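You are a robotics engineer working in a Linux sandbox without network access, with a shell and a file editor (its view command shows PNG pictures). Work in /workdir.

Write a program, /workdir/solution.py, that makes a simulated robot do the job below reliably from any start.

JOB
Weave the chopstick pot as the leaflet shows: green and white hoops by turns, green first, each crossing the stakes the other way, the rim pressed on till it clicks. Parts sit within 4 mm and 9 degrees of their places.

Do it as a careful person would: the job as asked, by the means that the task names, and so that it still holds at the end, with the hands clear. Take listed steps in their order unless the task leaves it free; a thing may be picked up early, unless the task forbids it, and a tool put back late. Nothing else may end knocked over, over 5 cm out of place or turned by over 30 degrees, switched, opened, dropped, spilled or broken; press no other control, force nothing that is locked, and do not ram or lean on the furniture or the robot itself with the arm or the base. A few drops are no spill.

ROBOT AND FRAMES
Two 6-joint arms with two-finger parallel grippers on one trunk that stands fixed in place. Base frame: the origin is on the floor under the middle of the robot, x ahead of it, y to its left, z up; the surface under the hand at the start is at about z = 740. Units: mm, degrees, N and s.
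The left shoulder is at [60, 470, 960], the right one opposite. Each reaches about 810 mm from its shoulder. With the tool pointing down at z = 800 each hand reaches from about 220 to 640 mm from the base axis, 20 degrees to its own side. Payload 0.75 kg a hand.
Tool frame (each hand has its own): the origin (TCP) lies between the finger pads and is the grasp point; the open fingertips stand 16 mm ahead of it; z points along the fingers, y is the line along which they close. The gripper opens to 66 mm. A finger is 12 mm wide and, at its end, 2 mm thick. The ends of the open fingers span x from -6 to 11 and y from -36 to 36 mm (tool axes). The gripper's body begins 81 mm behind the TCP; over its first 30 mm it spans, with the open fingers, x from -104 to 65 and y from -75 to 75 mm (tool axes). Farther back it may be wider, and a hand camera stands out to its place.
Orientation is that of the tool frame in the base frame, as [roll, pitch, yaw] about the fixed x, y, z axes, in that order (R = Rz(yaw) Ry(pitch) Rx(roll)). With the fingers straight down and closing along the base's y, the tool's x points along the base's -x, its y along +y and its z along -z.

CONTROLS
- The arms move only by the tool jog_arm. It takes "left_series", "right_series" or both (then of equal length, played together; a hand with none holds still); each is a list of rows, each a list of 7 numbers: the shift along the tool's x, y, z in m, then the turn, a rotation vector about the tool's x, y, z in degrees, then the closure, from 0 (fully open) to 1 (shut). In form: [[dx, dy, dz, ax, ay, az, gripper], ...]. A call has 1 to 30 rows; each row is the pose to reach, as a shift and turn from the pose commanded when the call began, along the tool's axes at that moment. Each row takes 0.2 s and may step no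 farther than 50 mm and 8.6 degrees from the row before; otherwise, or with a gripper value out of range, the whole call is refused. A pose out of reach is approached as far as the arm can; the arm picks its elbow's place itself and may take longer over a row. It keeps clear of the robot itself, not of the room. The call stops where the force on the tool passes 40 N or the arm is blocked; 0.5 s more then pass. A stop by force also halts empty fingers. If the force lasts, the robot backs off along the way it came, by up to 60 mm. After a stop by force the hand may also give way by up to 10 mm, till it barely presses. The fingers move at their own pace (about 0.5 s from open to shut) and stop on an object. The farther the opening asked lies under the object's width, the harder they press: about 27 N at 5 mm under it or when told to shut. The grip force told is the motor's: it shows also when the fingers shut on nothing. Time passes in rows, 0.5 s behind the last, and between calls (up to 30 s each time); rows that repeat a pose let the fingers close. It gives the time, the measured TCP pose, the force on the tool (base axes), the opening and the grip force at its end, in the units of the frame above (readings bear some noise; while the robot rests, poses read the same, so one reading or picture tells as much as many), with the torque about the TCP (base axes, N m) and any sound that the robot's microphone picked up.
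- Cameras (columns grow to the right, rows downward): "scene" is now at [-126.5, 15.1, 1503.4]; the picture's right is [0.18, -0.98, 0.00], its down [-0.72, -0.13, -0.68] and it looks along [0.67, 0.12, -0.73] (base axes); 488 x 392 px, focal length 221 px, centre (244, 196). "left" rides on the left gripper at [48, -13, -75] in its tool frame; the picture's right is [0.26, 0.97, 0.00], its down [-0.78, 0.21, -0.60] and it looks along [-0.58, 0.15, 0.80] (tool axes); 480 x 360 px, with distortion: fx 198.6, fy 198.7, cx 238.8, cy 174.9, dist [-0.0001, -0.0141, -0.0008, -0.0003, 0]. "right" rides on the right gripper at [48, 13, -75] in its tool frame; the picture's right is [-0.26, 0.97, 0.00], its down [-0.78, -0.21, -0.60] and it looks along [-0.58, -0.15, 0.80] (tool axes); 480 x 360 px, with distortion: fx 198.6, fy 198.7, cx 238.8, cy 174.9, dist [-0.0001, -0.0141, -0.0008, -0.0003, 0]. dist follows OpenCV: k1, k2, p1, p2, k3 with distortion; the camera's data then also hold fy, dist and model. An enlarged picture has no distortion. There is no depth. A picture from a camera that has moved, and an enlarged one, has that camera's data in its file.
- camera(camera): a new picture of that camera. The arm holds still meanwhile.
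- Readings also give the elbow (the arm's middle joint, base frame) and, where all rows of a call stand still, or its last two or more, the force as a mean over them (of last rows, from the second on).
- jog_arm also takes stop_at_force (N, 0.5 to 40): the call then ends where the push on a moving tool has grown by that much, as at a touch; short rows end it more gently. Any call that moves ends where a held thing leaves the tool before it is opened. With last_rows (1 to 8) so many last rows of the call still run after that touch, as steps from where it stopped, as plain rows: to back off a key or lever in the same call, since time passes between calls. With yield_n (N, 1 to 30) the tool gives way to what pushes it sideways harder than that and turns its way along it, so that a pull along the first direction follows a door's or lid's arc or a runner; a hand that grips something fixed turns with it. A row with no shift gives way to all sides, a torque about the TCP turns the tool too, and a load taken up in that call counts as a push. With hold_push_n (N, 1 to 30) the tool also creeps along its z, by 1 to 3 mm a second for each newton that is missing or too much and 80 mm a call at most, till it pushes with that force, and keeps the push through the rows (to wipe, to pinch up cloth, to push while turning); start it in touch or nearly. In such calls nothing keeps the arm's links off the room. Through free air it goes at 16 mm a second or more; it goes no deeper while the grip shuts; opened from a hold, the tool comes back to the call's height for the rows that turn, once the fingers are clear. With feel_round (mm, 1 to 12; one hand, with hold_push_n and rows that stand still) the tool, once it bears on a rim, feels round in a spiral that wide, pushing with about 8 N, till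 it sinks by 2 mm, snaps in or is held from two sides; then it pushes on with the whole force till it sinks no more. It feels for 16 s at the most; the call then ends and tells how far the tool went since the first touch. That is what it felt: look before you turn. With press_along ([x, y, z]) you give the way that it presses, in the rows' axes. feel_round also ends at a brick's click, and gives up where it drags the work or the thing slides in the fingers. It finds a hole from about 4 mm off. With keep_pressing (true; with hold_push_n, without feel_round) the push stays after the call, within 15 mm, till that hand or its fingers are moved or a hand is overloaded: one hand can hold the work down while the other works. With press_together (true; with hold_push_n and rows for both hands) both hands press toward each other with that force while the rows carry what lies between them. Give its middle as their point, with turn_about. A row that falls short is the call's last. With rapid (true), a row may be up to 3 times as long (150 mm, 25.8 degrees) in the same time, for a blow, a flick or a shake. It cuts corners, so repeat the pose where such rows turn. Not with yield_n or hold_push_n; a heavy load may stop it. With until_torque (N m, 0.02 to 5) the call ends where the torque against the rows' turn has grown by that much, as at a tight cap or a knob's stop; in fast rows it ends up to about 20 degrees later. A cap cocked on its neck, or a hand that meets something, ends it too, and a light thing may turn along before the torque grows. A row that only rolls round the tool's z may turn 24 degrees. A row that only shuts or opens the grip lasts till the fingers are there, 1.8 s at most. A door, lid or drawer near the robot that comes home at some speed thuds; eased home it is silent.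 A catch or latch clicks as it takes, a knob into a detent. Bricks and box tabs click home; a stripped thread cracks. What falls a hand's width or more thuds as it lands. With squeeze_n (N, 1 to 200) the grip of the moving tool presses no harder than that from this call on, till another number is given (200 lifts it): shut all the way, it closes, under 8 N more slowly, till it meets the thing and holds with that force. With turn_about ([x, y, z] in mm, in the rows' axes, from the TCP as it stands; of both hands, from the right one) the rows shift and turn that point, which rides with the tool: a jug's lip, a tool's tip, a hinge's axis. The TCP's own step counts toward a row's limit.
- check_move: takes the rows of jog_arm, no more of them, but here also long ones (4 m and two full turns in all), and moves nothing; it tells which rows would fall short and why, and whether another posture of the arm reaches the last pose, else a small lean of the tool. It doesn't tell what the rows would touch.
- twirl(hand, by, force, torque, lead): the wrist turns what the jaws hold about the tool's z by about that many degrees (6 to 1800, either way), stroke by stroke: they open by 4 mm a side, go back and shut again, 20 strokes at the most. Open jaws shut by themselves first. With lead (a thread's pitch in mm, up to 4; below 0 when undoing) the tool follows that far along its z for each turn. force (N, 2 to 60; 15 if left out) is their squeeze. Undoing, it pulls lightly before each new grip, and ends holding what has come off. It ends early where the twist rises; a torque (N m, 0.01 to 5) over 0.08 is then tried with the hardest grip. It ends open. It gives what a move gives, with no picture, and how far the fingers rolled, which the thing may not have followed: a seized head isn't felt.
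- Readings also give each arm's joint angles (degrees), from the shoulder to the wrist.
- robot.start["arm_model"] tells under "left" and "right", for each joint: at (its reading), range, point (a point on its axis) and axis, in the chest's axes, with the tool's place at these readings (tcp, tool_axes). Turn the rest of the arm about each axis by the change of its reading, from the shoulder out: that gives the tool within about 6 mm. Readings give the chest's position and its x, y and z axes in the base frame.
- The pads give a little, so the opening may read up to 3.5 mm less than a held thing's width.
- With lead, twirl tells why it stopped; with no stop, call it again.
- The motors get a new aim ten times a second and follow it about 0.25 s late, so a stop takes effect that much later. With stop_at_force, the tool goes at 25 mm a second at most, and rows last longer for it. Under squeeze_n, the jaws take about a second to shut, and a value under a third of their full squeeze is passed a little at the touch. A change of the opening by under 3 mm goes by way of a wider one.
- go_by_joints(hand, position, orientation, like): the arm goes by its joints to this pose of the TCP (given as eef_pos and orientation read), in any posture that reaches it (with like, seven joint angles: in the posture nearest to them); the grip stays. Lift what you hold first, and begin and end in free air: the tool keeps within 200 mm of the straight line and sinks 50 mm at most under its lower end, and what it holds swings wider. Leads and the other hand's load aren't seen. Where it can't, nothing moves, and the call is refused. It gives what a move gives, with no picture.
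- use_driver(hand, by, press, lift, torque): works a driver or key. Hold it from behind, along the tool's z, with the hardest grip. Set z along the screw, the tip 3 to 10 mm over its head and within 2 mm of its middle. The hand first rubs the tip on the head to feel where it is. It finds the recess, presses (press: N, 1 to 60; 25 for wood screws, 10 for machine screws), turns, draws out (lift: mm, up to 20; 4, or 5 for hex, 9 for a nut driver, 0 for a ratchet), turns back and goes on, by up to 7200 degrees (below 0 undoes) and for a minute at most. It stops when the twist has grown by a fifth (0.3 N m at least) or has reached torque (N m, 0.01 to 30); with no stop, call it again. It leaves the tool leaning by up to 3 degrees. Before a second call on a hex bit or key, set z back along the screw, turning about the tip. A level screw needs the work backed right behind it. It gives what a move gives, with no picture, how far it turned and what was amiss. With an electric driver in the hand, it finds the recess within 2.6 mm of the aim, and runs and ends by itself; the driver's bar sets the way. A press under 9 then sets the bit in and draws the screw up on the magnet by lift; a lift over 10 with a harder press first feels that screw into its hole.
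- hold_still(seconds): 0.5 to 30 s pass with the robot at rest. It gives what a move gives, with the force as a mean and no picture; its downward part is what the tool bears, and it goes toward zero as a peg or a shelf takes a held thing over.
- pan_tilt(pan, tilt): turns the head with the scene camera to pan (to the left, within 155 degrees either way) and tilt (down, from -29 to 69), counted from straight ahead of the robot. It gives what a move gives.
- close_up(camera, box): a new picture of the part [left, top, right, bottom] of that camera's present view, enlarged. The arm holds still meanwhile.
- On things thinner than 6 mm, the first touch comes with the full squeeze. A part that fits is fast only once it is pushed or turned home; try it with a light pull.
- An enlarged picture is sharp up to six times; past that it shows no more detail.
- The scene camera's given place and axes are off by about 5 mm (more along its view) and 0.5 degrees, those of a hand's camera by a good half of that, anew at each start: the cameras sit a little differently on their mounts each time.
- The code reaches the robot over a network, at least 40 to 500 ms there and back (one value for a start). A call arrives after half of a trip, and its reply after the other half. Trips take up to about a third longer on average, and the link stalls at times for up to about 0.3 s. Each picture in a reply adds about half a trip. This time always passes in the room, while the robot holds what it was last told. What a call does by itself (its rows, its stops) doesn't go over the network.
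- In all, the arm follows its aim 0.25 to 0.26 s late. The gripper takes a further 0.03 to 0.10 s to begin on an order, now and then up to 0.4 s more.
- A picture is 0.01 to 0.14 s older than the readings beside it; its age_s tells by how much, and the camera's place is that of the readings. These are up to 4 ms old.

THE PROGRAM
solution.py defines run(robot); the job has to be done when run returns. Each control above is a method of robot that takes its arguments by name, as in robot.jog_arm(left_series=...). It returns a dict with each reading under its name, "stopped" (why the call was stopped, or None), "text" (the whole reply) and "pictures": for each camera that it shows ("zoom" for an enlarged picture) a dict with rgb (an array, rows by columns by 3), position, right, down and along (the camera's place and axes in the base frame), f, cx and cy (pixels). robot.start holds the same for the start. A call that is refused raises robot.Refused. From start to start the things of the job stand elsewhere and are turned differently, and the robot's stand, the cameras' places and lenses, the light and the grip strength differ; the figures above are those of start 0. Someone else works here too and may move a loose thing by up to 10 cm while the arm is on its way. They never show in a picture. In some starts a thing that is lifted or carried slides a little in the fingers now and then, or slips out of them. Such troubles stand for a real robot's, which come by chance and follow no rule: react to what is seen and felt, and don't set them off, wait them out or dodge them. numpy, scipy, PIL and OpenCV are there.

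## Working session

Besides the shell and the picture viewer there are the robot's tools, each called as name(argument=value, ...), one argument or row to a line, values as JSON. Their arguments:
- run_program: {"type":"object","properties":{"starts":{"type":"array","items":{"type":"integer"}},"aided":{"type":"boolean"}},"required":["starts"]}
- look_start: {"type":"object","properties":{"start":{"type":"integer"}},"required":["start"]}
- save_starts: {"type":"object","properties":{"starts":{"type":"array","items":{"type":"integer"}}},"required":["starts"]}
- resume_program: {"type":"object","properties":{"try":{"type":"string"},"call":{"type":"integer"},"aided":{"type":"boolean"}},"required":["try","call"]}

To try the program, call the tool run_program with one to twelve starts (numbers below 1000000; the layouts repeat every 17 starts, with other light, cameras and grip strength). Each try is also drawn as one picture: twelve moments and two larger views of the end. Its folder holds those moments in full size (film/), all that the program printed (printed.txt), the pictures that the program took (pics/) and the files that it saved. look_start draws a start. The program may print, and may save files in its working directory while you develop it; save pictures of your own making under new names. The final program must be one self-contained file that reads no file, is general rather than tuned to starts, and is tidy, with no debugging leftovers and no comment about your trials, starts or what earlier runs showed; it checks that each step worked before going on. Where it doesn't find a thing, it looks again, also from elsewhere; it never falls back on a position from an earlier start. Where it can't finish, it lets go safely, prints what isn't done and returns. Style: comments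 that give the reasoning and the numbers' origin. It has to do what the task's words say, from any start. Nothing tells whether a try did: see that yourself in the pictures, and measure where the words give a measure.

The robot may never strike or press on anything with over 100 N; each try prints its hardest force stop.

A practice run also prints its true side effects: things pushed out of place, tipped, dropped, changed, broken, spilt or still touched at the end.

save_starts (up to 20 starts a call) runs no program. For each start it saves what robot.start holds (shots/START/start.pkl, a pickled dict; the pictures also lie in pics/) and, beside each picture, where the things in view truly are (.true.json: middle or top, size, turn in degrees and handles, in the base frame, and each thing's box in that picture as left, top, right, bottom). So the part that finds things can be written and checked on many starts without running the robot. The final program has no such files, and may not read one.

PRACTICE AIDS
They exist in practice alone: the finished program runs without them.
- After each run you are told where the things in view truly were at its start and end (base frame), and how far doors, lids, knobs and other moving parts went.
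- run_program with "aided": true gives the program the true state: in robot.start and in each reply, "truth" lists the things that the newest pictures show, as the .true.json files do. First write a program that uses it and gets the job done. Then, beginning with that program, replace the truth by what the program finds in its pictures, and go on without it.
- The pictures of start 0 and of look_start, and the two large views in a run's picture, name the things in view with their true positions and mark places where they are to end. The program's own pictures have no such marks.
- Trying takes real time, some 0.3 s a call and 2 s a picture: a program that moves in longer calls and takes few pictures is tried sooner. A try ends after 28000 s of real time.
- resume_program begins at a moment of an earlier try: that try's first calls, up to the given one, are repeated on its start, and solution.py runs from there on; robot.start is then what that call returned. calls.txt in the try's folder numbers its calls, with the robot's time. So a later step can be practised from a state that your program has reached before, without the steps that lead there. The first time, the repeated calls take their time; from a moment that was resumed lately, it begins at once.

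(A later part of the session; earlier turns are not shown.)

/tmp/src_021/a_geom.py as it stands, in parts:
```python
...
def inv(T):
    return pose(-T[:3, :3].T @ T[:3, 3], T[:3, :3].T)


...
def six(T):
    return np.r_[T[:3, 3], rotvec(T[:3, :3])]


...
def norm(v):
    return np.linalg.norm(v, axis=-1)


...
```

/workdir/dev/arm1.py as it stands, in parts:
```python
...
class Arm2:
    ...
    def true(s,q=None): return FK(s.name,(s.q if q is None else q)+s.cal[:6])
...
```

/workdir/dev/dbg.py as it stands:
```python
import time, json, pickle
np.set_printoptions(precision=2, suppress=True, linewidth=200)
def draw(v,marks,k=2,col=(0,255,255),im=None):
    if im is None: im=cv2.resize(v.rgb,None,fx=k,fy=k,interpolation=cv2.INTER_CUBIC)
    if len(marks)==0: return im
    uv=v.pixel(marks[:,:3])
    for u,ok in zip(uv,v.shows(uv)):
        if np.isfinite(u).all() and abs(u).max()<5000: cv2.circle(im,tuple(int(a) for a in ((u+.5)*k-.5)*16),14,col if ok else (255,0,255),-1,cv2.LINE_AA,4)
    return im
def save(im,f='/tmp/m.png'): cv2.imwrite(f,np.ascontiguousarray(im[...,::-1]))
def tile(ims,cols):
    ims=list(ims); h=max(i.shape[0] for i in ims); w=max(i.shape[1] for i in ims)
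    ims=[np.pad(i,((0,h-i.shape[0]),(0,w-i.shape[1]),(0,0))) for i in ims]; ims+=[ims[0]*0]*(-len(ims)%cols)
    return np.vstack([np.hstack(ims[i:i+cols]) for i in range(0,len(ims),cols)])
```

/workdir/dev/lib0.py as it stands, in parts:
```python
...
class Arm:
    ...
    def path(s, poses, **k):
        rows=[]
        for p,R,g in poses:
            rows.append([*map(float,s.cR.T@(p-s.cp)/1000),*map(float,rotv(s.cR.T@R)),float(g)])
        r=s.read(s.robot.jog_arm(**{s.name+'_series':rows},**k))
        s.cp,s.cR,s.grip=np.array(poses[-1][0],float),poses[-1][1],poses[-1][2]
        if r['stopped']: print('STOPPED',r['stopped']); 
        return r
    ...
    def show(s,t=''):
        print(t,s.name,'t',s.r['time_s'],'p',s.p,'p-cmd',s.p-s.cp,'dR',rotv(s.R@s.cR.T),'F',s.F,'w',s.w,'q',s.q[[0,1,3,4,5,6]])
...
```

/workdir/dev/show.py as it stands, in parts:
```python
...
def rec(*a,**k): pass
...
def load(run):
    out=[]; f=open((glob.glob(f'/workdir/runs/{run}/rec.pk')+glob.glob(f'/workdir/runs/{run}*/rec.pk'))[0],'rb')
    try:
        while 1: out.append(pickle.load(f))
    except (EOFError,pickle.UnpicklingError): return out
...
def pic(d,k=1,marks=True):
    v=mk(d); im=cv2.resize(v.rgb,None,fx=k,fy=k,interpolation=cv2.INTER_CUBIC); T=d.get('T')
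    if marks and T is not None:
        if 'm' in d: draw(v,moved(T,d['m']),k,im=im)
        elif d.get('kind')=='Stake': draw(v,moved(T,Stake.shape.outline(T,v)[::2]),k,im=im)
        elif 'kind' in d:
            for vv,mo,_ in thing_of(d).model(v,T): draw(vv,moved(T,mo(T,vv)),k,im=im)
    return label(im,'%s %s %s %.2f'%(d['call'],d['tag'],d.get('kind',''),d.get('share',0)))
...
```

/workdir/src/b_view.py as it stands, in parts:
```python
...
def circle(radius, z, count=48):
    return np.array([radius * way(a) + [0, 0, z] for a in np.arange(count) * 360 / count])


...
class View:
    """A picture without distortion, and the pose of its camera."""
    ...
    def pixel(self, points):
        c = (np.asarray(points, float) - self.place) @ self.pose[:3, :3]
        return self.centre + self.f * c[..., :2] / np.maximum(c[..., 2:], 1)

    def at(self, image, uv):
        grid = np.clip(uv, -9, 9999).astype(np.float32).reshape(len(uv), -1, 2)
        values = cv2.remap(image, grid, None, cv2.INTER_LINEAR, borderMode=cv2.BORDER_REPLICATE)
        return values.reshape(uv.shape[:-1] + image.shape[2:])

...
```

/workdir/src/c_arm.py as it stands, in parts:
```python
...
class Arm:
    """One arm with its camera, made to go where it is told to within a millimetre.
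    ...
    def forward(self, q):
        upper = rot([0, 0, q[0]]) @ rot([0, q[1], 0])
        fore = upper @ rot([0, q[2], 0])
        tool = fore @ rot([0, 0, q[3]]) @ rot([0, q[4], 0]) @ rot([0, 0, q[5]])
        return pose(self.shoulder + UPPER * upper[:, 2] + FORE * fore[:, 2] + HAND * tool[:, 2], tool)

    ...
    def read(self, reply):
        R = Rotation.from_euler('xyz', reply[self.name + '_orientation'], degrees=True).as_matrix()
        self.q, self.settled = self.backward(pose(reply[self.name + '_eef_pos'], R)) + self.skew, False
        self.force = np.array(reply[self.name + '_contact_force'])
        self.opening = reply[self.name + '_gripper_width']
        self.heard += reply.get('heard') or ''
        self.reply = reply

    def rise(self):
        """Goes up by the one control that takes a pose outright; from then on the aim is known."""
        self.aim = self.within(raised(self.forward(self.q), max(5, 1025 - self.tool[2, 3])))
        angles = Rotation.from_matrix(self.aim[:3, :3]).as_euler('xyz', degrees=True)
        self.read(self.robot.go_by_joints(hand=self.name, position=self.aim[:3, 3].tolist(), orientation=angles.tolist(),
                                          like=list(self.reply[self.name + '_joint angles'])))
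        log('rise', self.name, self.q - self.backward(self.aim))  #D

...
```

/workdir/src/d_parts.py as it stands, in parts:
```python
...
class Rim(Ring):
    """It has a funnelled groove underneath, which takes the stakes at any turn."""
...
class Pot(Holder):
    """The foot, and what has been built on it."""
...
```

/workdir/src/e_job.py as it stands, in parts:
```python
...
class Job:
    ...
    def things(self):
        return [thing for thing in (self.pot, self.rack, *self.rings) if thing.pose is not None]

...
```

```bash
cd /workdir && sed -n '548,600p' runs/022_start3/log.txt | grep -v -E "trim|--- step|rise" | cut -c1-150 | head -14; echo; sed -n '646,760p' runs/022_start8/log.txt | grep -v -E "trim|--- step|rise" | cut -c1-130 | head -60
```

```text
 619  1379 take rim right True lean 30.0 [ 44.1   65.24  54.5  -13.42  33.98  26.41]
 623  1390     see right rim [539.52  18.28 755.    -0.74   1.25  -0.09] moved [26.42 21.58  0.99 -0.99  1.46  0.08] 0.88 [ 1.    0.58  0.12 -1.52 -3.
 625  1394     see right rim [538.45  17.89 753.97  -0.06  -0.1    0.39] moved [ 1.09  0.06 -2.58  0.79 -1.57  0.31] 0.81 [ 1.06  0.08  0.72 -1.34 -2.
 628  1401   at [ 3.07 -0.18  1.57  0.04  0.49  0.1 ]
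 630  1405   at [ 2.94 -0.4   1.75  0.04  0.39  0.09]
 632  1408   at [ 3.4  -0.09  3.12  0.29  0.49 -0.18]
 636  1413     held rim [ 2.75  1.8   7.48  1.49 13.37 -1.38] 0.1 0.3
 637  1413 TROUBLE the fingers missed the rim
 639  1422 TROUBLE no way to take a rim
 647  1436     see right rim [537.73   8.71 761.17  -2.53  -0.2   -0.51] moved False 0.87 [ 0.96  1.15  0.09 -1.59 -2.57  0.15]
 647  1436 TROUBLE no way to take a rim
 655  1449     see right rim [537.63   8.77 761.06  -2.59  -0.4   -4.44] moved False 0.89 [ 0.96  1.15  0.1  -1.57 -2.57  0.12]
 655  1449 TROUBLE no way to take a rim
 663  1463     see right rim [538.08   8.27 761.18  -2.59   0.11  -0.57] moved False 0.89 [ 0.96  1.15  0.08 -1.6  -2.59  0.17]

 728  1488 take rim right True lean 22.0 [43.53 64.71 53.21 -6.87 38.8  16.21]
 731  1498     see right rim [488.34 -27.74 753.26   1.38  -0.66   3.95] moved [-1.89  1.58 -7.63  1.49 -0.72 -0.33] 0.96 [-0.29 -
 733  1500     see right rim [488.7  -29.68 753.76   1.68  -1.07   4.42] moved [ 0.09 -0.5  -0.63  0.46 -0.27  0.11] 0.75 [-0.39 -
 735  1505   at [-0.91 -0.03 -0.45  0.09 -0.22  0.14]
 738  1508     held rim [-3.01 -1.39 -0.91 -1.49  0.78 -0.03] 0.91 12.5
 738  1508 lay down [240.   -35.   754.     0.     0.    57.87]
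 742  1521   down [-0.53  0.63 -0.26  0.15  0.01 -0.2 ] [-1.3 -1.2  4.4]
 745  1524     see right rim [235.88 -35.09 753.86   0.38  -0.48  57.12] moved [ 1.63  1.51 -0.33 -0.01 -1.08 -0.39] 0.9 [ 0.05 -0
 745  1524 take rim left False lean 0.0 [-65.64  66.43  47.09   3.46  65.79  20.36]
 750  1539     see left rim [224.39 -44.33 754.27   1.17   0.9   57.24] moved [-12.01   4.87   6.47   1.15   1.09   0.07] 0.97 [-1
 752  1542     see left rim [223.01 -41.86 754.12  -0.96   0.8   57.7 ] moved [-0.23  1.99 -0.99 -1.97  1.08  0.26] 0.84 [-1.9   0
 755  1549   at [ 0.01  0.33  0.39  0.18 -0.16 -0.11]
 757  1552   !! left stopped in row 4 (left hand): the held thing left the tool; the commanded pose is now the measured one ['stop
 758  1552     held rim [  3.72   3.59 -17.43  -1.24  -2.69  -4.24] 0.89 0.0
 758  1552 weave 8 rim 450 [-36.5   30.97  75.54   0.17  70.45  -2.96] side [  8.02 -39.25  26.82]
 760  1558     see left foot [380.85 161.96 766.01  -0.14  -0.07  21.06] moved [-1.56  2.4   0.21 -0.61  0.81  2.5 ] 0.53 [-1.73 -
 762  1561     held rim [  3.22   0.    -3.46   5.4  -16.81  -4.56] 0.16 0.0
 762  1561 TROUBLE the rim is not seen in the fingers
 764  1567 lay down [360.   355.   754.     0.     0.   124.75]
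 768  1575   down [-0.3   0.45 -0.48 -0.23 -0.33  0.07] [ 2.4 -1.2  6.3]
 772  1579 TROUBLE the rim is not where it was
 780  1597 TROUBLE the rim is nowhere near its old place
 787  1612     see right rim [232.95 -29.12 774.17  -3.29  -1.81  -0.39] moved False 0.95 [ 0.   -0.04  1.24  1.4   0.36 -3.17]
 787  1612 take rim left False lean 0.0 [-65.47  64.48  51.33   2.53  63.39  19.19]
 791  1623     see left rim [224.95 -41.34 753.95   0.39   1.18  -0.  ] moved [ -7.29 -10.36   6.16   0.03   1.24   0.24] 0.93 [-1
 793  1626     see left rim [223.93 -41.15 754.03   0.04   0.73   0.32] moved [-1.47  0.15 -1.23 -0.27 -0.38  0.24] 0.9 [-1.96  0.
 796  1633   at [-1.49  0.04 -1.23 -0.13 -0.19 -0.14]
 799  1636     held rim [ 0.27  2.78 -0.28 -0.92 -0.62  0.19] 0.94 12.5
 799  1636 weave 8 rim 420 [-36.88  28.86  82.49   1.18  67.97 -32.78] side [  4.28 -37.73   8.05]
 801  1645     see left foot [380.38 161.05 765.92  -0.12  -0.17  22.16] moved [-0.15  0.07 -1.71  0.25 -0.15  1.33] 0.54 [-1.7  -
 803  1647     held rim [-0.41 -0.25 -1.53  1.78  0.43  0.2 ] 0.91 12.4
 804  1647     see left foot [380.69 160.32 765.83  -0.04  -0.13  21.49] moved [-0.45 -0.25 -0.05  0.15  0.11 -0.7 ] 0.54 [-1.72 -
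 806  1652     see left foot [380.54 161.33 766.09  -0.19  -0.05  20.35] moved [ 0.05  0.1   1.19 -0.34  0.11 -1.26] 0.62 [-1.73 -
 806  1652      poised [-1.24  0.12] 15.55
 810  1661     see left foot [380.41 161.02 765.94  -0.16  -0.03  20.73] moved [-0.48 -0.3  -0.43  0.05  0.05  0.33] 0.66 [-1.72 -
 810  1661      poised [0.41 0.37] 16.9
 810  1661    poised [-0.36 -1.39 16.89 -1.98  1.14 -0.21]
 811  1664    down [ 1.29 -0.04 -4.37  0.37 -0.25 -0.31] [-4.7  3.4  1.8]
 812  1664     see left foot [369.45 168.14 765.97  -1.02  -1.69  21.5 ] moved [ 0.1  -0.11  3.95 -2.75 -2.94  1.32] 0.69 [-1.52 -
 813  1664     held rim [ 0.02 -0.19 -0.11  0.16  0.32 -0.04] 0.94 12.4
 813  1664    seen [-0.99 -9.22 -8.87  4.42 -0.85 -1.67] -11.77 -5.9
 815  1669     held rim [ 0.41  0.48 -0.82 -2.36  1.98 -1.11] 0.88 12.4
 817  1669     see left foot [369.71 170.43 767.3   -2.1   -0.95  22.18] moved [ 1.23  3.64  8.3  -1.46  0.87  0.87] 0.47 [-1.82  
 821  1678 TROUBLE the foot is not where it was
 825  1688     see left foot [393.18 156.49 776.06  -4.83  -6.46  20.22] moved [ 21.68 -21.82  10.52  -3.91  -5.55  -1.11] 0.85 [-
 825  1688 lay down [360.   355.   754.     0.     0.    68.27]
 829  1701   down [-2.6  -1.05 -1.25  0.01 -0.71 -0.14] [-4.9 -0.3  6.3]
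 832  1705     see left rim [366.63 352.92 754.44   0.05   1.81  68.3 ] moved [ 1.91 -0.76  4.09  0.74  1.53 -0.05] 0.92 [-1.99  0
 832  1705 take rim left False lean 0.0 [-11.61  33.71 112.44   0.09  33.98   6.49]
 834  1710     see left rim [364.94 354.81 754.54   0.3    1.75  67.94] moved [ 0.99  0.49  0.66  0.08 -0.16 -0.42] 0.89 [-1.96  0
 836  1712     see left rim [364.69 351.96 754.46   0.15  -0.42  67.32] moved [-2.15 -0.24 -1.58 -1.19 -1.84 -0.29] 0.82 [-1.92  0
 838  1717   at [-0.18 -0.05  0.24  0.05 -0.06 -0.27]
 841  1720     held rim [ -2.17   5.72 -18.32  19.76 -10.47  -3.81] 0.31 0.0
 842  1720 TROUBLE the fingers missed the rim
 843  1724   !! left stopped in row 1 (left hand): the held thing left the tool; the commanded pose is now the measured one ['stop
 844  1725 take rim left False lean 0.0 [-12.86  31.63 116.56   3.31  30.52 -16.72]
 846  1730     see left rim [360.4  356.63 754.35   0.31  -1.88  67.56] moved [ 3.16  2.33  0.57 -0.95 -1.37  0.32] 0.92 [-1.85  0
 848  1732     see left rim [362.22 356.69 754.3   -0.56  -0.61  67.68] moved [ 0.48  0.14  0.25 -0.04  1.55  0.06] 0.86 [-1.91  0
 850  1737   at [ 0.73 -0.13 -0.62  0.21 -0.04 -0.06]
 853  1740     held rim [ 0.27  0.28 -3.21 -0.01  3.05  2.69] 0.89 12.3
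```

```bash
cd /workdir && grep -h -E "see (left|right) rim" runs/0{15,16,17,18,19,20,21,22}_*/log.txt -m1 -H 2>/dev/null | sed -E 's/runs\/[0-9]+_start([0-9]+)\/log.txt:.*see (left|right) rim \[ *([-0-9.]+) +([-0-9.]+).*/\1 \2 \3 \4/' | sort -n | awk '{k=$1%17; a[k]=a[k]" ("int($3)","int($4)")"} END{for(k=0;k<17;k++) print k, a[k]}' | cut -c1-100; cat dev/layouts.py | head -30
```

```text
0  (577,10)
1  (586,-38)
2  (594,-110)
3  (510,-4) (516,0) (518,3) (528,10)
4  (498,-46)
5  (609,-37) (613,-29) (613,-28) (613,-29)
6  (555,-120)
7  (554,17)
8  (492,-24) (493,-28) (494,-28)
9  (593,-94) (596,-108)
10  (541,27)
11  (637,-32) (647,-29)
12  (612,-95)
13  (587,-158)
14  (578,-80) (554,-106)
15  (470,-62)
16  (568,24) (572,21)
import json,glob,numpy as np,cv2
def things(s):
    th=[]
    for f in sorted(glob.glob(f'/workdir/shots/{s}/pics/*.true.json')):
        for t in json.load(open(f))['things']:
            if not any(u['name']==t['name'] and np.linalg.norm(np.subtract(u['centre'],t['centre']))<5 for u in th): th.append(t)
    return th
if __name__=='__main__':
    ims=[]
    for s in range(17):
        th=things(s); L=np.array([60,470]); R=np.array([60,-470])
        im=np.full((270,480,3),255,np.uint8); k=.33
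        P=lambda c:(int(270-c[1]*k),int(265-c[0]*k))
        for sh in (L,R):
            for r in (500,600): cv2.circle(im,P(sh),int(r*k),(200,200,200),1)
        d=lambda c:(int(np.linalg.norm(c[:2]-L)),int(np.linalg.norm(c[:2]-R)))
        st=[np.array(t['centre']) for t in th if 'stake' in t['name']]
        print(s,[ (t['name'][:12],t['centre'][:2],d(np.array(t['centre']))) for t in th if 'stake' not in t['name'] and 'hoop' not in t['name']],'stakes',len(st),min(d(c)[0] for c in st) if st else 0,max(d(c)[0] for c in st) if st else 0,'hoops',sorted(d(np.array(t['centre'])) for t in th if 'hoop' in t['name']))
        for t in th:
            c=t['centre']
            if 'stake' in t['name']: cv2.circle(im,P(c),2,(0,120,200),-1)
            elif 'hoop' in t['name']: cv2.circle(im,P(c),int(42*k),(0,160,0),1)
            elif 'foot' in t['name']: cv2.circle(im,P(c),int(50*k),(0,80,160),-1)
            else: cv2.circle(im,P(c),int(46*k),(0,200,230),2)
        cv2.putText(im,str(s),(5,20),0,.6,(0,0,0)); cv2.rectangle(im,(0,0),(479,269),(0,0,0)); ims.append(im)
    ims+=[ims[0]*0]*3
    cv2.imwrite('/tmp/m.png',np.vstack([np.hstack(ims[i:i+4]) for i in range(0,20,4)]))
```

```bash
cd /workdir && cat > /tmp/t.py <<'E'
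exec(open('/workdir/dev/show.py').read().split("if __name__")[0])
sys.path.insert(0,'/workdir/dev'); from layouts import things
st=pickle.load(open('shots/0/start.pkl','rb'))
for j in st['arm_model']['right'].get('joints',[]) if isinstance(st['arm_model']['right'],dict) else []: print(j)
print(st['arm_model']['right'].keys())
import os
found={}
for s in range(17):
    for t in things(s):
        if 'rim' in t['name']: found[s]=t['centre']
for run in sorted(glob.glob('runs/0[12]*_start*')):
    s=int(run.split('start')[1])%17
    if s in found or not os.path.exists(run+'/rec.pk'): continue
    try: R=load(run[5:])
    except Exception: continue
    for d in R:
        for t in d.get('truth') or []:
            if 'rim' in t['name'] and s not in found: found[s]=t['centre']
for s in sorted(found):
    c=np.array(found[s][:2]); print(s,c,int(norm(c-[60,470])),int(norm(c-[60,-470])))
E
python3 /tmp/t.py
```

```text
dict_keys(['at', 'range', 'point', 'axis', 'slides', 'tcp', 'tool_axes'])
```

```bash
cd /workdir && cat > /tmp/t.py <<'E'
import pickle,json,glob
st=pickle.load(open('shots/0/start.pkl','rb'))
m=st['arm_model']['right']
for k in m: print(k,m[k])
names={}
for f in glob.glob('shots/*/pics/*.true.json'):
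    for t in json.load(open(f))['things']: names[t['name']]=names.get(t['name'],0)+1
print(names)
E
python3 /tmp/t.py; ls shots/0/pics; python3 -c "
import json
for c in ('scene','right','left'): print(c,[(t['name'],t['centre'][:2]) for t in json.load(open(f'/workdir/shots/11/pics/000_{c}.true.json'))['things'] if 'stake' not in t['name']])"
```

```text
at [42.97, 16.94, 0.0, 79.97, -0.04, 83.89, 42.81]
range [[-175.0, 175.0], [-104.0, 70.0], [0.0, 0.0], [2.0, 178.0], [-175.0, 175.0], [-105.0, 126.0], [-175.0, 175.0]]
point [[60.0, -470.0, -48.1], [60.0, -470.0, 0.0], [60.0, -470.0, 0.0], [165.6, -371.6, 269.6], [310.9, -236.3, 245.6], [383.6, -168.6, 233.6], [382.6, -169.7, 128.8]]
axis [[0.0, 0.0, 1.0], [-0.6816, 0.7318, 0.0], [0.0, 0.0, 0.0], [-0.6816, 0.7318, 0.0], [0.7264, 0.6766, -0.1202], [-0.6816, 0.7317, -0.0007], [-0.0097, -0.01, -0.9999]]
slides [False, False, False, False, False, False, False]
tcp [381.7, -170.6, 33.8]
tool_axes [[-1.0, -0.0019, 0.0089], [-0.002, 0.9999, -0.0099], [-0.0089, -0.01, -0.9999]]
{'wooden pot foot': 51, 'bamboo stake': 408, 'strap hoop': 357}
000_left.json
000_left.png
000_left.true.json
000_right.json
000_right.png
000_right.true.json
000_scene.json
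000_scene.png
000_scene.true.json
scene [('wooden pot foot', [655.0, 114.0]), ('strap hoop', [385.0, 220.0]), ('strap hoop', [506.0, -66.0]), ('strap hoop', [387.0, 368.0]), ('strap hoop', [398.0, -299.0]), ('strap hoop', [506.0, 199.0]), ('strap hoop', [484.0, -177.0]), ('strap hoop', [576.0, 336.0])]
right [('wooden pot foot', [655.0, 114.0]), ('strap hoop', [385.0, 220.0]), ('strap hoop', [506.0, -66.0]), ('strap hoop', [387.0, 368.0]), ('strap hoop', [398.0, -299.0]), ('strap hoop', [506.0, 199.0]), ('strap hoop', [484.0, -177.0]), ('strap hoop', [576.0, 336.0])]
left [('wooden pot foot', [655.0, 114.0]), ('strap hoop', [385.0, 220.0]), ('strap hoop', [506.0, -66.0]), ('strap hoop', [387.0, 368.0]), ('strap hoop', [398.0, -299.0]), ('strap hoop', [506.0, 199.0]), ('strap hoop', [484.0, -177.0]), ('strap hoop', [576.0, 336.0])]
```

```bash
cd /workdir && cat > /tmp/t.py <<'E'
exec(open('/workdir/dev/show.py').read().split("if __name__")[0])
sys.path.insert(0,'/workdir/dev'); from layouts import things
est=[(577,10),(586,-38),(594,-110),(516,0),(498,-46),(613,-29),(555,-120),(554,17),(493,-28),(596,-108),(541,27),(640,-30),(612,-95),(587,-158),(570,-90),(470,-62),(570,22)]
out={}; ims=[]
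for s in range(17):
    st=pickle.load(open(f'shots/{s}/start.pkl','rb')); v=View(st['pictures']['scene'])
    f=[t for t in things(s) if 'foot' in t['name']][0]
    def blob(c,z,tone,r):
        g=np.arange(-r,r+.1,2); P=np.stack(np.broadcast_arrays(c[0]+g[:,None],c[1]+g,z),-1)
        im=v.at(v.log,v.pixel(P))@np.float32(tone); return g,im,v.at(v.rgb,v.pixel(P))
    g,im,rgb=blob(est[s],748,Rim.tone,100)
    k=np.zeros((51,51),np.float32); yy,xx=np.mgrid[-25:26,-25:26]*2; r=np.hypot(xx,yy); k[(r>32)&(r<45)]=1; k[r<24]=-1; k-=k.mean()*(r<50); 
    sc=cv2.filter2D(im,-1,k); sc[:25]=sc[-25:]=-1e9; sc[:,:25]=sc[:,-25:]=-1e9; i,j=np.unravel_index(sc.argmax(),sc.shape); c=np.array(est[s])+[g[i],g[j]]
    g2,im2,rgb2=blob(f['centre'],760,Pot.tone,100); k=(r<50).astype(np.float32); sc=cv2.filter2D(im2,-1,k); sc[:35]=sc[-35:]=-1e9; sc[:,:35]=sc[:,-35:]=-1e9; i2,j2=np.unravel_index(sc.argmax(),sc.shape)
    off=np.array([g2[i2],g2[j2]]); c2=c-off
    print(s,c,'foot off',off,'->',c2,int(norm(c2-[60,470])),int(norm(c2-[60,-470]))); out[s]=c2
    cv2.circle(rgb,(int(j),int(i)),22,(0,255,255)); cv2.circle(rgb2,(int(j2),int(i2)),25,(0,255,255)); ims.append(np.hstack([rgb,rgb2]))
save(tile(ims,6)); pickle.dump(out,open('dev/rims.pkl','wb'))
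E
python3 /tmp/t.py
```

```text
0 [575.   0.] foot off [ 0. -8.] -> [575.   8.] 691 702
1 [590. -54.] foot off [6. 2.] -> [584. -56.] 742 667
2 [582. -86.] foot off [ 4. 10.] -> [578. -96.] 767 638
3 [516.   8.] foot off [-14.  -4.] -> [530.  12.] 656 673
4 [492. -70.] foot off [ 4. -4.] -> [488. -66.] 685 588
5 [595. -39.] foot off [-2.  2.] -> [597. -41.] 741 687
6 [ 575. -106.] foot off [26.  4.] -> [ 549. -110.] 758 607
7 [560.   7.] foot off [ 4. -8.] -> [556.  15.] 673 693
8 [507. -30.] foot off [12. -4.] -> [495. -26.] 659 621
9 [ 602. -116.] foot off [  6. -28.] -> [596. -88.] 773 658
10 [531.  17.] foot off [-8. -2.] -> [539.  19.] 657 684
11 [642. -52.] foot off [-26.  10.] -> [668. -62.] 807 732
12 [604. -79.] foot off [6. 6.] -> [598. -85.] 772 661
13 [ 575. -148.] foot off [0. 0.] -> [ 575. -148.] 804 607
14 [ 554. -118.] foot off [ 8. -4.] -> [ 546. -114.] 759 602
15 [494. -46.] foot off [4. 2.] -> [490. -48.] 673 602
16 [578.  20.] foot off [8. 0.] -> [570.  20.] 680 707
```

View /tmp/m.png

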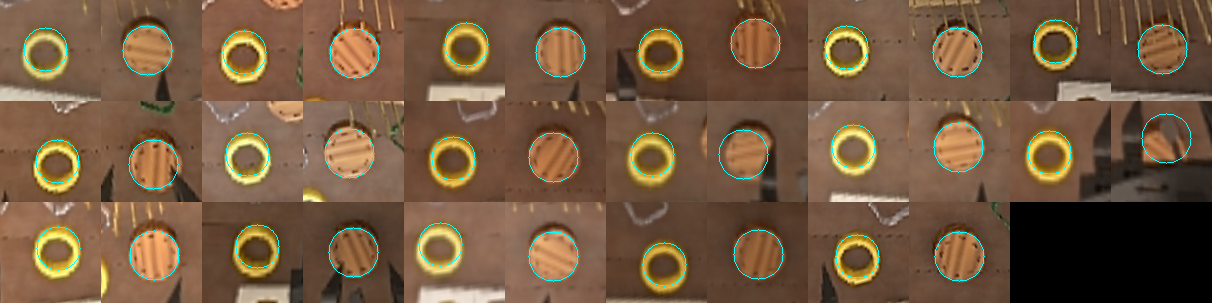

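```bash
cd /workdir && cat > /tmp/t.py <<'E'
exec(open('/workdir/dev/show.py').read().split("if __name__")[0])
R=load('022_start3')
for d in R:
    if d['tag']=='mv' and 622<=d['call']<=634: print(d['call'],d['kind'],d['aim'],d['q'],d['q']-d['aim'])
R=load('022_start8')
ds=[d for d in R if 'pose' in d and d['call'] in (752,758,810,812,813,815,817,818,819,820,821,836,841,842)]
print([(d['call'],d['tag']) for d in ds])
save(tile([pic(d) for d in ds[:12]],4))
E
python3 /tmp/t.py; sed -n '760,900p' runs/022_start8/log.txt | grep -v -E "trim|--- step|rise" | cut -c1-120 | head -30
```

```text
624 move [43.36 72.07 34.4  -8.33 47.58 19.76] [43.55 72.24 35.61 -8.59 47.19 20.16] [ 0.18  0.17  1.21 -0.27 -0.39  0.4 ]
626 trim [43.58 70.79 37.35 -9.59 43.68 20.73] [43.49 72.72 36.69 -9.34 44.61 20.62] [-0.09  1.93 -0.66  0.24  0.93 -0.11]
627 trim [43.65 70.31 37.85 -9.77 43.21 20.88] [43.6  71.92 37.73 -9.57 43.78 20.63] [-0.05  1.61 -0.12  0.2   0.57 -0.25]
628 move [ 43.66  72.69  37.25 -10.21  41.62  21.55] [ 43.62  73.28  37.48 -10.16  42.16  21.3 ] [-0.04  0.59  0.23  0.04  0.54 -0.26]
629 move [43.66 69.96 38.35 -9.86 42.94 21.05] [ 43.64  73.24  38.57 -10.02  42.95  21.43] [-0.03  3.28  0.22 -0.16  0.01  0.39]
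630 move [ 43.66  72.55  37.17 -10.05  41.74  21.17] [ 43.64  73.29  37.39 -10.11  42.32  21.27] [-0.02  0.74  0.22 -0.06  0.58  0.1 ]
631 move [43.66 69.61 38.11 -9.78 43.05 20.92] [43.66 72.91 37.83 -9.92 43.18 21.34] [ 0.    3.3  -0.28 -0.14  0.13  0.42]
632 move [ 43.5   72.47  37.28 -10.09  41.76  21.26] [43.54 72.9  37.94 -9.77 41.96 21.21] [ 0.04  0.43  0.66  0.31  0.21 -0.05]
633 move [43.85 69.46 37.36 -9.98 43.14 20.8 ] [43.54 72.49 38.06 -9.78 42.16 20.83] [-0.31  3.02  0.7   0.2  -0.98  0.02]
[(752, 'see'), (758, 'held'), (810, 'see'), (812, 'see'), (813, 'held'), (815, 'held'), (817, 'refind'), (820, 'see'), (821, 'refind'), (836, 'see'), (841, 'held')]
```

View /tmp/m.png

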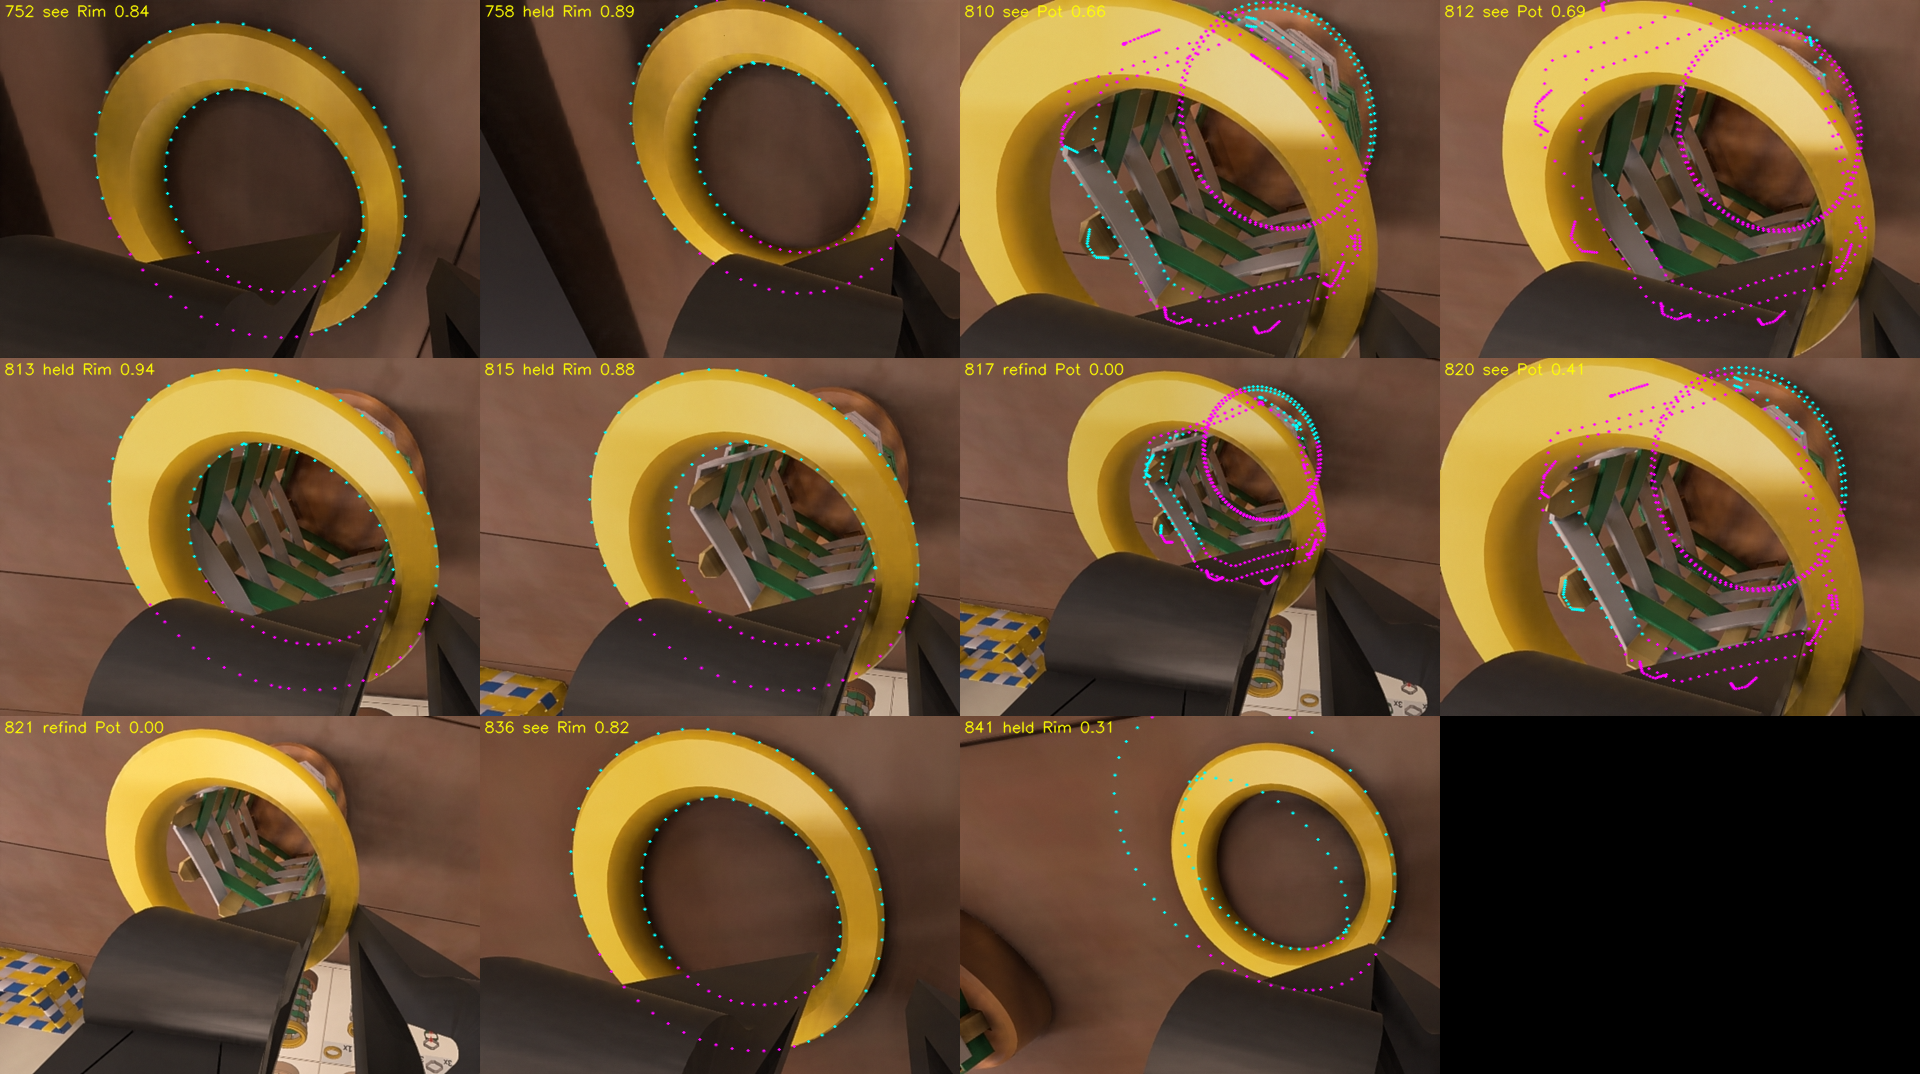

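```bash
cd /workdir && cp solution.py /tmp/solution_022.py && cat src/a_geom.py src/b_view.py src/c_arm.py src/d_parts.py > solution.py && cat >> solution.py <<'E'
def log(*a): pass
def rec(*a,**k): pass
def note(*a): pass
def run(robot):
    arm=Arm(robot,'right'); arm.rise()
    for q1,q2,q4 in ((68,50,30),(71,45,30),(73,42,30),(75,38,30),(78,32,30),(82,25,30),(90,10,30)):
        T=arm.forward([40,q1,q2,0,q4,0])
        row=[*(six(inv(arm.aim)@T)*([.001]*3+[1]*3)).tolist(),0]
        r=robot.check_move(right_series=[row])
        print(q1,T[:3,3].round(),r['text'][:330].replace('\n',' | '))
E
```

```text
(no output)
```

run_program(
  starts=[0],
  aided=true,
)

```text
start 0: the program ran to its end; ended at 2 s after 8 calls; force stops 0; side effects: none; picture: runs/023_start0/film.png
truly, at the start (base frame, mm): wooden pot foot middle [526.0, 181.0, 753.0], turned 86.0 degrees; bamboo stake middle [310.0, 258.0, 821.0], turned -68.0 degrees; bamboo stake middle [319.0, 235.0, 821.0], turned -68.0 degrees; bamboo stake middle [331.0, 206.0, 821.0], turned -68.0 degrees; bamboo stake middle [340.0, 183.0, 821.0], turned -68.0 degrees; bamboo stake middle [351.0, 154.0, 821.0], turned -68.0 degrees; bamboo stake middle [360.0, 131.0, 821.0], turned -68.0 degrees; bamboo stake middle [371.0, 105.0, 821.0], turned -68.0 degrees; bamboo stake middle [382.0, 76.0, 821.0], turned -68.0 degrees; strap hoop middle [316.0, 427.0, 747.0], turned 166.0 degrees; strap hoop middle [322.0, -92.0, 747.0], turned 7.0 degrees; strap hoop middle [352.0, 580.0, 747.0], turned -101.0 degrees; strap hoop middle [358.0, -214.0, 747.0], turned 179.0 degrees; strap hoop middle [576.0, 377.0, 747.0], turned -9.0 degrees; strap hoop middle [449.0, -60.0, 747.0], turned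 -26.0 degrees; strap hoop middle [583.0, 504.0, 747.0], turned -68.0 degrees
truly, at the end (base frame, mm): wooden pot foot middle [526.0, 181.0, 753.0], turned 86.0 degrees; bamboo stake middle [310.0, 258.0, 821.0], turned -68.0 degrees; bamboo stake middle [319.0, 235.0, 821.0], turned -68.0 degrees; bamboo stake middle [331.0, 206.0, 821.0], turned -68.0 degrees; bamboo stake middle [340.0, 183.0, 821.0], turned -68.0 degrees; bamboo stake middle [351.0, 154.0, 821.0], turned -68.0 degrees; bamboo stake middle [360.0, 131.0, 821.0], turned -68.0 degrees; bamboo stake middle [371.0, 105.0, 821.0], turned -68.0 degrees; bamboo stake middle [382.0, 76.0, 821.0], turned -68.0 degrees; strap hoop middle [316.0, 427.0, 747.0], turned 166.0 degrees; strap hoop middle [322.0, -92.0, 747.0], turned 7.0 degrees; strap hoop middle [352.0, 580.0, 747.0], turned -101.0 degrees; strap hoop middle [358.0, -214.0, 747.0], turned 179.0 degrees; strap hoop middle [576.0, 377.0, 747.0], turned -9.0 degrees; strap hoop middle [449.0, -60.0, 747.0], turned -26.0 degrees; strap hoop middle [583.0, 504.0, 747.0], turned -68.0 degrees
68 [561. -49. 764.] every row is in reach
71 [574. -39. 762.] every row is in reach
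73 [580. -34. 759.] every row is in reach
75 [590. -25. 762.] every row is in reach
78 [604. -14. 768.] every row is in reach
82 [616.  -3. 769.] every row is in reach
90 [638.  15. 779.] right hand would fall short: row 1 (row 1: joint 2 at its end (1 is at the shoulder); short by 19.0 mm and 3.0 degrees; no clear posture reaches the last pose from here)
```

```bash
cd /workdir && cat dev/slides.py | head -20; python3 dev/slides.py 022 | cut -c1-250 | head -40; grep -l "left the tool" runs/*/log.txt; cat > /tmp/t.py <<'E'
exec(open('/workdir/dev/show.py').read().split("if __name__")[0])
import collections
st=collections.defaultdict(list)
for s in (3,5,7,8,15):
    for d in load(f'022_start{s}'):
        if d['tag']=='see' and d['kind']=='Pot': st[len(d['state']['filled']),len(d['state']['rings'])].append(d['share'])
for k in sorted(st): print(k,len(st[k]),np.percentile(st[k],[0,5,50]))
E
python3 /tmp/t.py
```

```text
import sys,re,glob,numpy as np
np.set_printoptions(precision=1,suppress=True,linewidth=200)
def vecs(l): return [np.array(v.split(),float) for v in re.findall(r'\[([^\]]*)\]',l)]
n=0
for run in sorted(glob.glob('/workdir/runs/%s*'%sys.argv[1])):
    prev=None
    for l in open(run+'/log.txt'):
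        w=l.split()
        if len(w)<3: continue
        if w[2] in('weave','plant'): prev=w[2]
        if w[2]=='held' and prev:
            v=vecs(l)[0]; n+=1
            if abs(v[3:]).max()>2 or abs(v[:3]).max()>2.5: print(run[-9:],w[0],prev,w[3],v,w[-2],w[-1])
            prev=None
print(n)
2_start15 547 weave white [-0.5  0.4  1.8 -3.2 -2.9  0.1] 0.71 0.0
22_start3 88 plant stake [-0.4  3.  -0.  -0.1 -0.1 -0.6] 0.96 1.5
22_start7 62 plant stake [-0.6  2.5 -0.1 -0.6 -0.5 -0.2] 0.98 1.7
22_start8 336 weave white [ 0.3  0.4 -1.1 -2.2  2.5  0.1] 0.8 0.2
22_start8 479 weave white [ 0.3 -0.3 -0.9  2.5  2.1  0. ] 0.8 0.0
22_start8 585 weave white [-0.5  0.4  1.  -2.2 -2.2 -0.1] 0.8 0.6
22_start8 762 weave rim [  3.2   0.   -3.5   5.4 -16.8  -4.6] 0.16 0.0
86
runs/022_start8/log.txt
(0, 0) 46 [0.75 0.8  0.87]
(1, 0) 35 [0.82 0.82 0.89]
(2, 0) 28 [0.82 0.83 0.89]
(3, 0) 30 [0.82 0.83 0.88]
(4, 0) 28 [0.84 0.85 0.89]
(5, 0) 30 [0.85 0.85 0.89]
(6, 0) 39 [0.78 0.79 0.88]
(7, 0) 30 [0.78 0.8  0.87]
(8, 0) 33 [0.7  0.79 0.84]
(8, 1) 32 [0.75 0.76 0.84]
(8, 2) 22 [0.78 0.78 0.89]
(8, 3) 28 [0.63 0.64 0.72]
(8, 4) 25 [0.63 0.64 0.72]
(8, 5) 42 [0.59 0.61 0.73]
(8, 6) 32 [0.57 0.58 0.66]
(8, 7) 61 [0.21 0.35 0.64]
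(8, 8) 13 [0.36 0.38 0.53]
```

```bash
cd /workdir && cat > /tmp/t.py <<'E'
exec(open('/workdir/dev/show.py').read().split("if __name__")[0])
ims=[]
for s in (3,5,7,8,15):
    R=load(f'022_start{s}')
    ds=[d for d in R if d['tag']=='see' and d['kind']=='Pot' and len(d['state']['rings'])==7]
    print(s,[(d['call'],round(d['share'],2)) for d in ds])
    ims+=[pic(d) for d in ds if d['share']<.52]
save(tile(ims[:8],4))
E
python3 /tmp/t.py; grep -n TROUBLE runs/022_start{3,5,15}/log.txt | grep -v rim | cut -c1-120
```

```text
3 [(582, np.float64(0.57)), (585, np.float64(0.78)), (588, np.float64(0.6)), (594, np.float64(0.53)), (597, np.float64(0.49)), (599, np.float64(0.62)), (602, np.float64(0.72)), (606, np.float64(0.75)), (608, np.float64(0.58)), (610, np.float64(0.81)), (612, np.float64(0.75))]
5 [(679, np.float64(0.69)), (682, np.float64(0.69)), (686, np.float64(0.73)), (688, np.float64(0.83)), (691, np.float64(0.84))]
7 [(609, np.float64(0.59)), (612, np.float64(0.62)), (615, np.float64(0.57)), (617, np.float64(0.47)), (620, np.float64(0.64))]
8 [(583, np.float64(0.7)), (586, np.float64(0.77)), (588, np.float64(0.35)), (592, np.float64(0.42)), (595, np.float64(0.74)), (599, np.float64(0.77)), (603, np.float64(0.78)), (605, np.float64(0.7)), (609, np.float64(0.83)), (611, np.float64(0.77)), (613, np.float64(0.44)), (636, np.float64(0.6)), (639, np.float64(0.33)), (643, np.float64(0.52)), (647, np.float64(0.66)), (649, np.float64(0.25)), (674, np.float64(0.68)), (677, np.float64(0.67)), (681, np.float64(0.69)), (686, np.float64(0.64)), (688, np.float64(0.7)), (692, np.float64(0.75)), (694, np.float64(0.21)), (697, np.float64(0.43)), (700, np.float64(0.76)), (702, np.float64(0.43)), (705, np.float64(0.71)), (707, np.float64(0.43)), (712, np.float64(0.74)), (715, np.float64(0.76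)), (717, np.float64(0.42)), (721, np.float64(0.66))]
15 [(696, np.float64(0.61)), (699, np.float64(0.54)), (703, np.float64(0.5)), (705, np.float64(0.55)), (709, np.float64(0.54)), (712, np.float64(0.61)), (715, np.float64(0.53)), (717, np.float64(0.45))]
runs/022_start3/log.txt:420: 473  1037 TROUBLE the white hoop is not where it was
runs/022_start5/log.txt:555: 664  1361 TROUBLE the white hoop is not where it was
runs/022_start15/log.txt:287: 330   594 TROUBLE the green hoop is not where it was
runs/022_start15/log.txt:525: 590  1104 TROUBLE the white hoop does not go over the stakes
```

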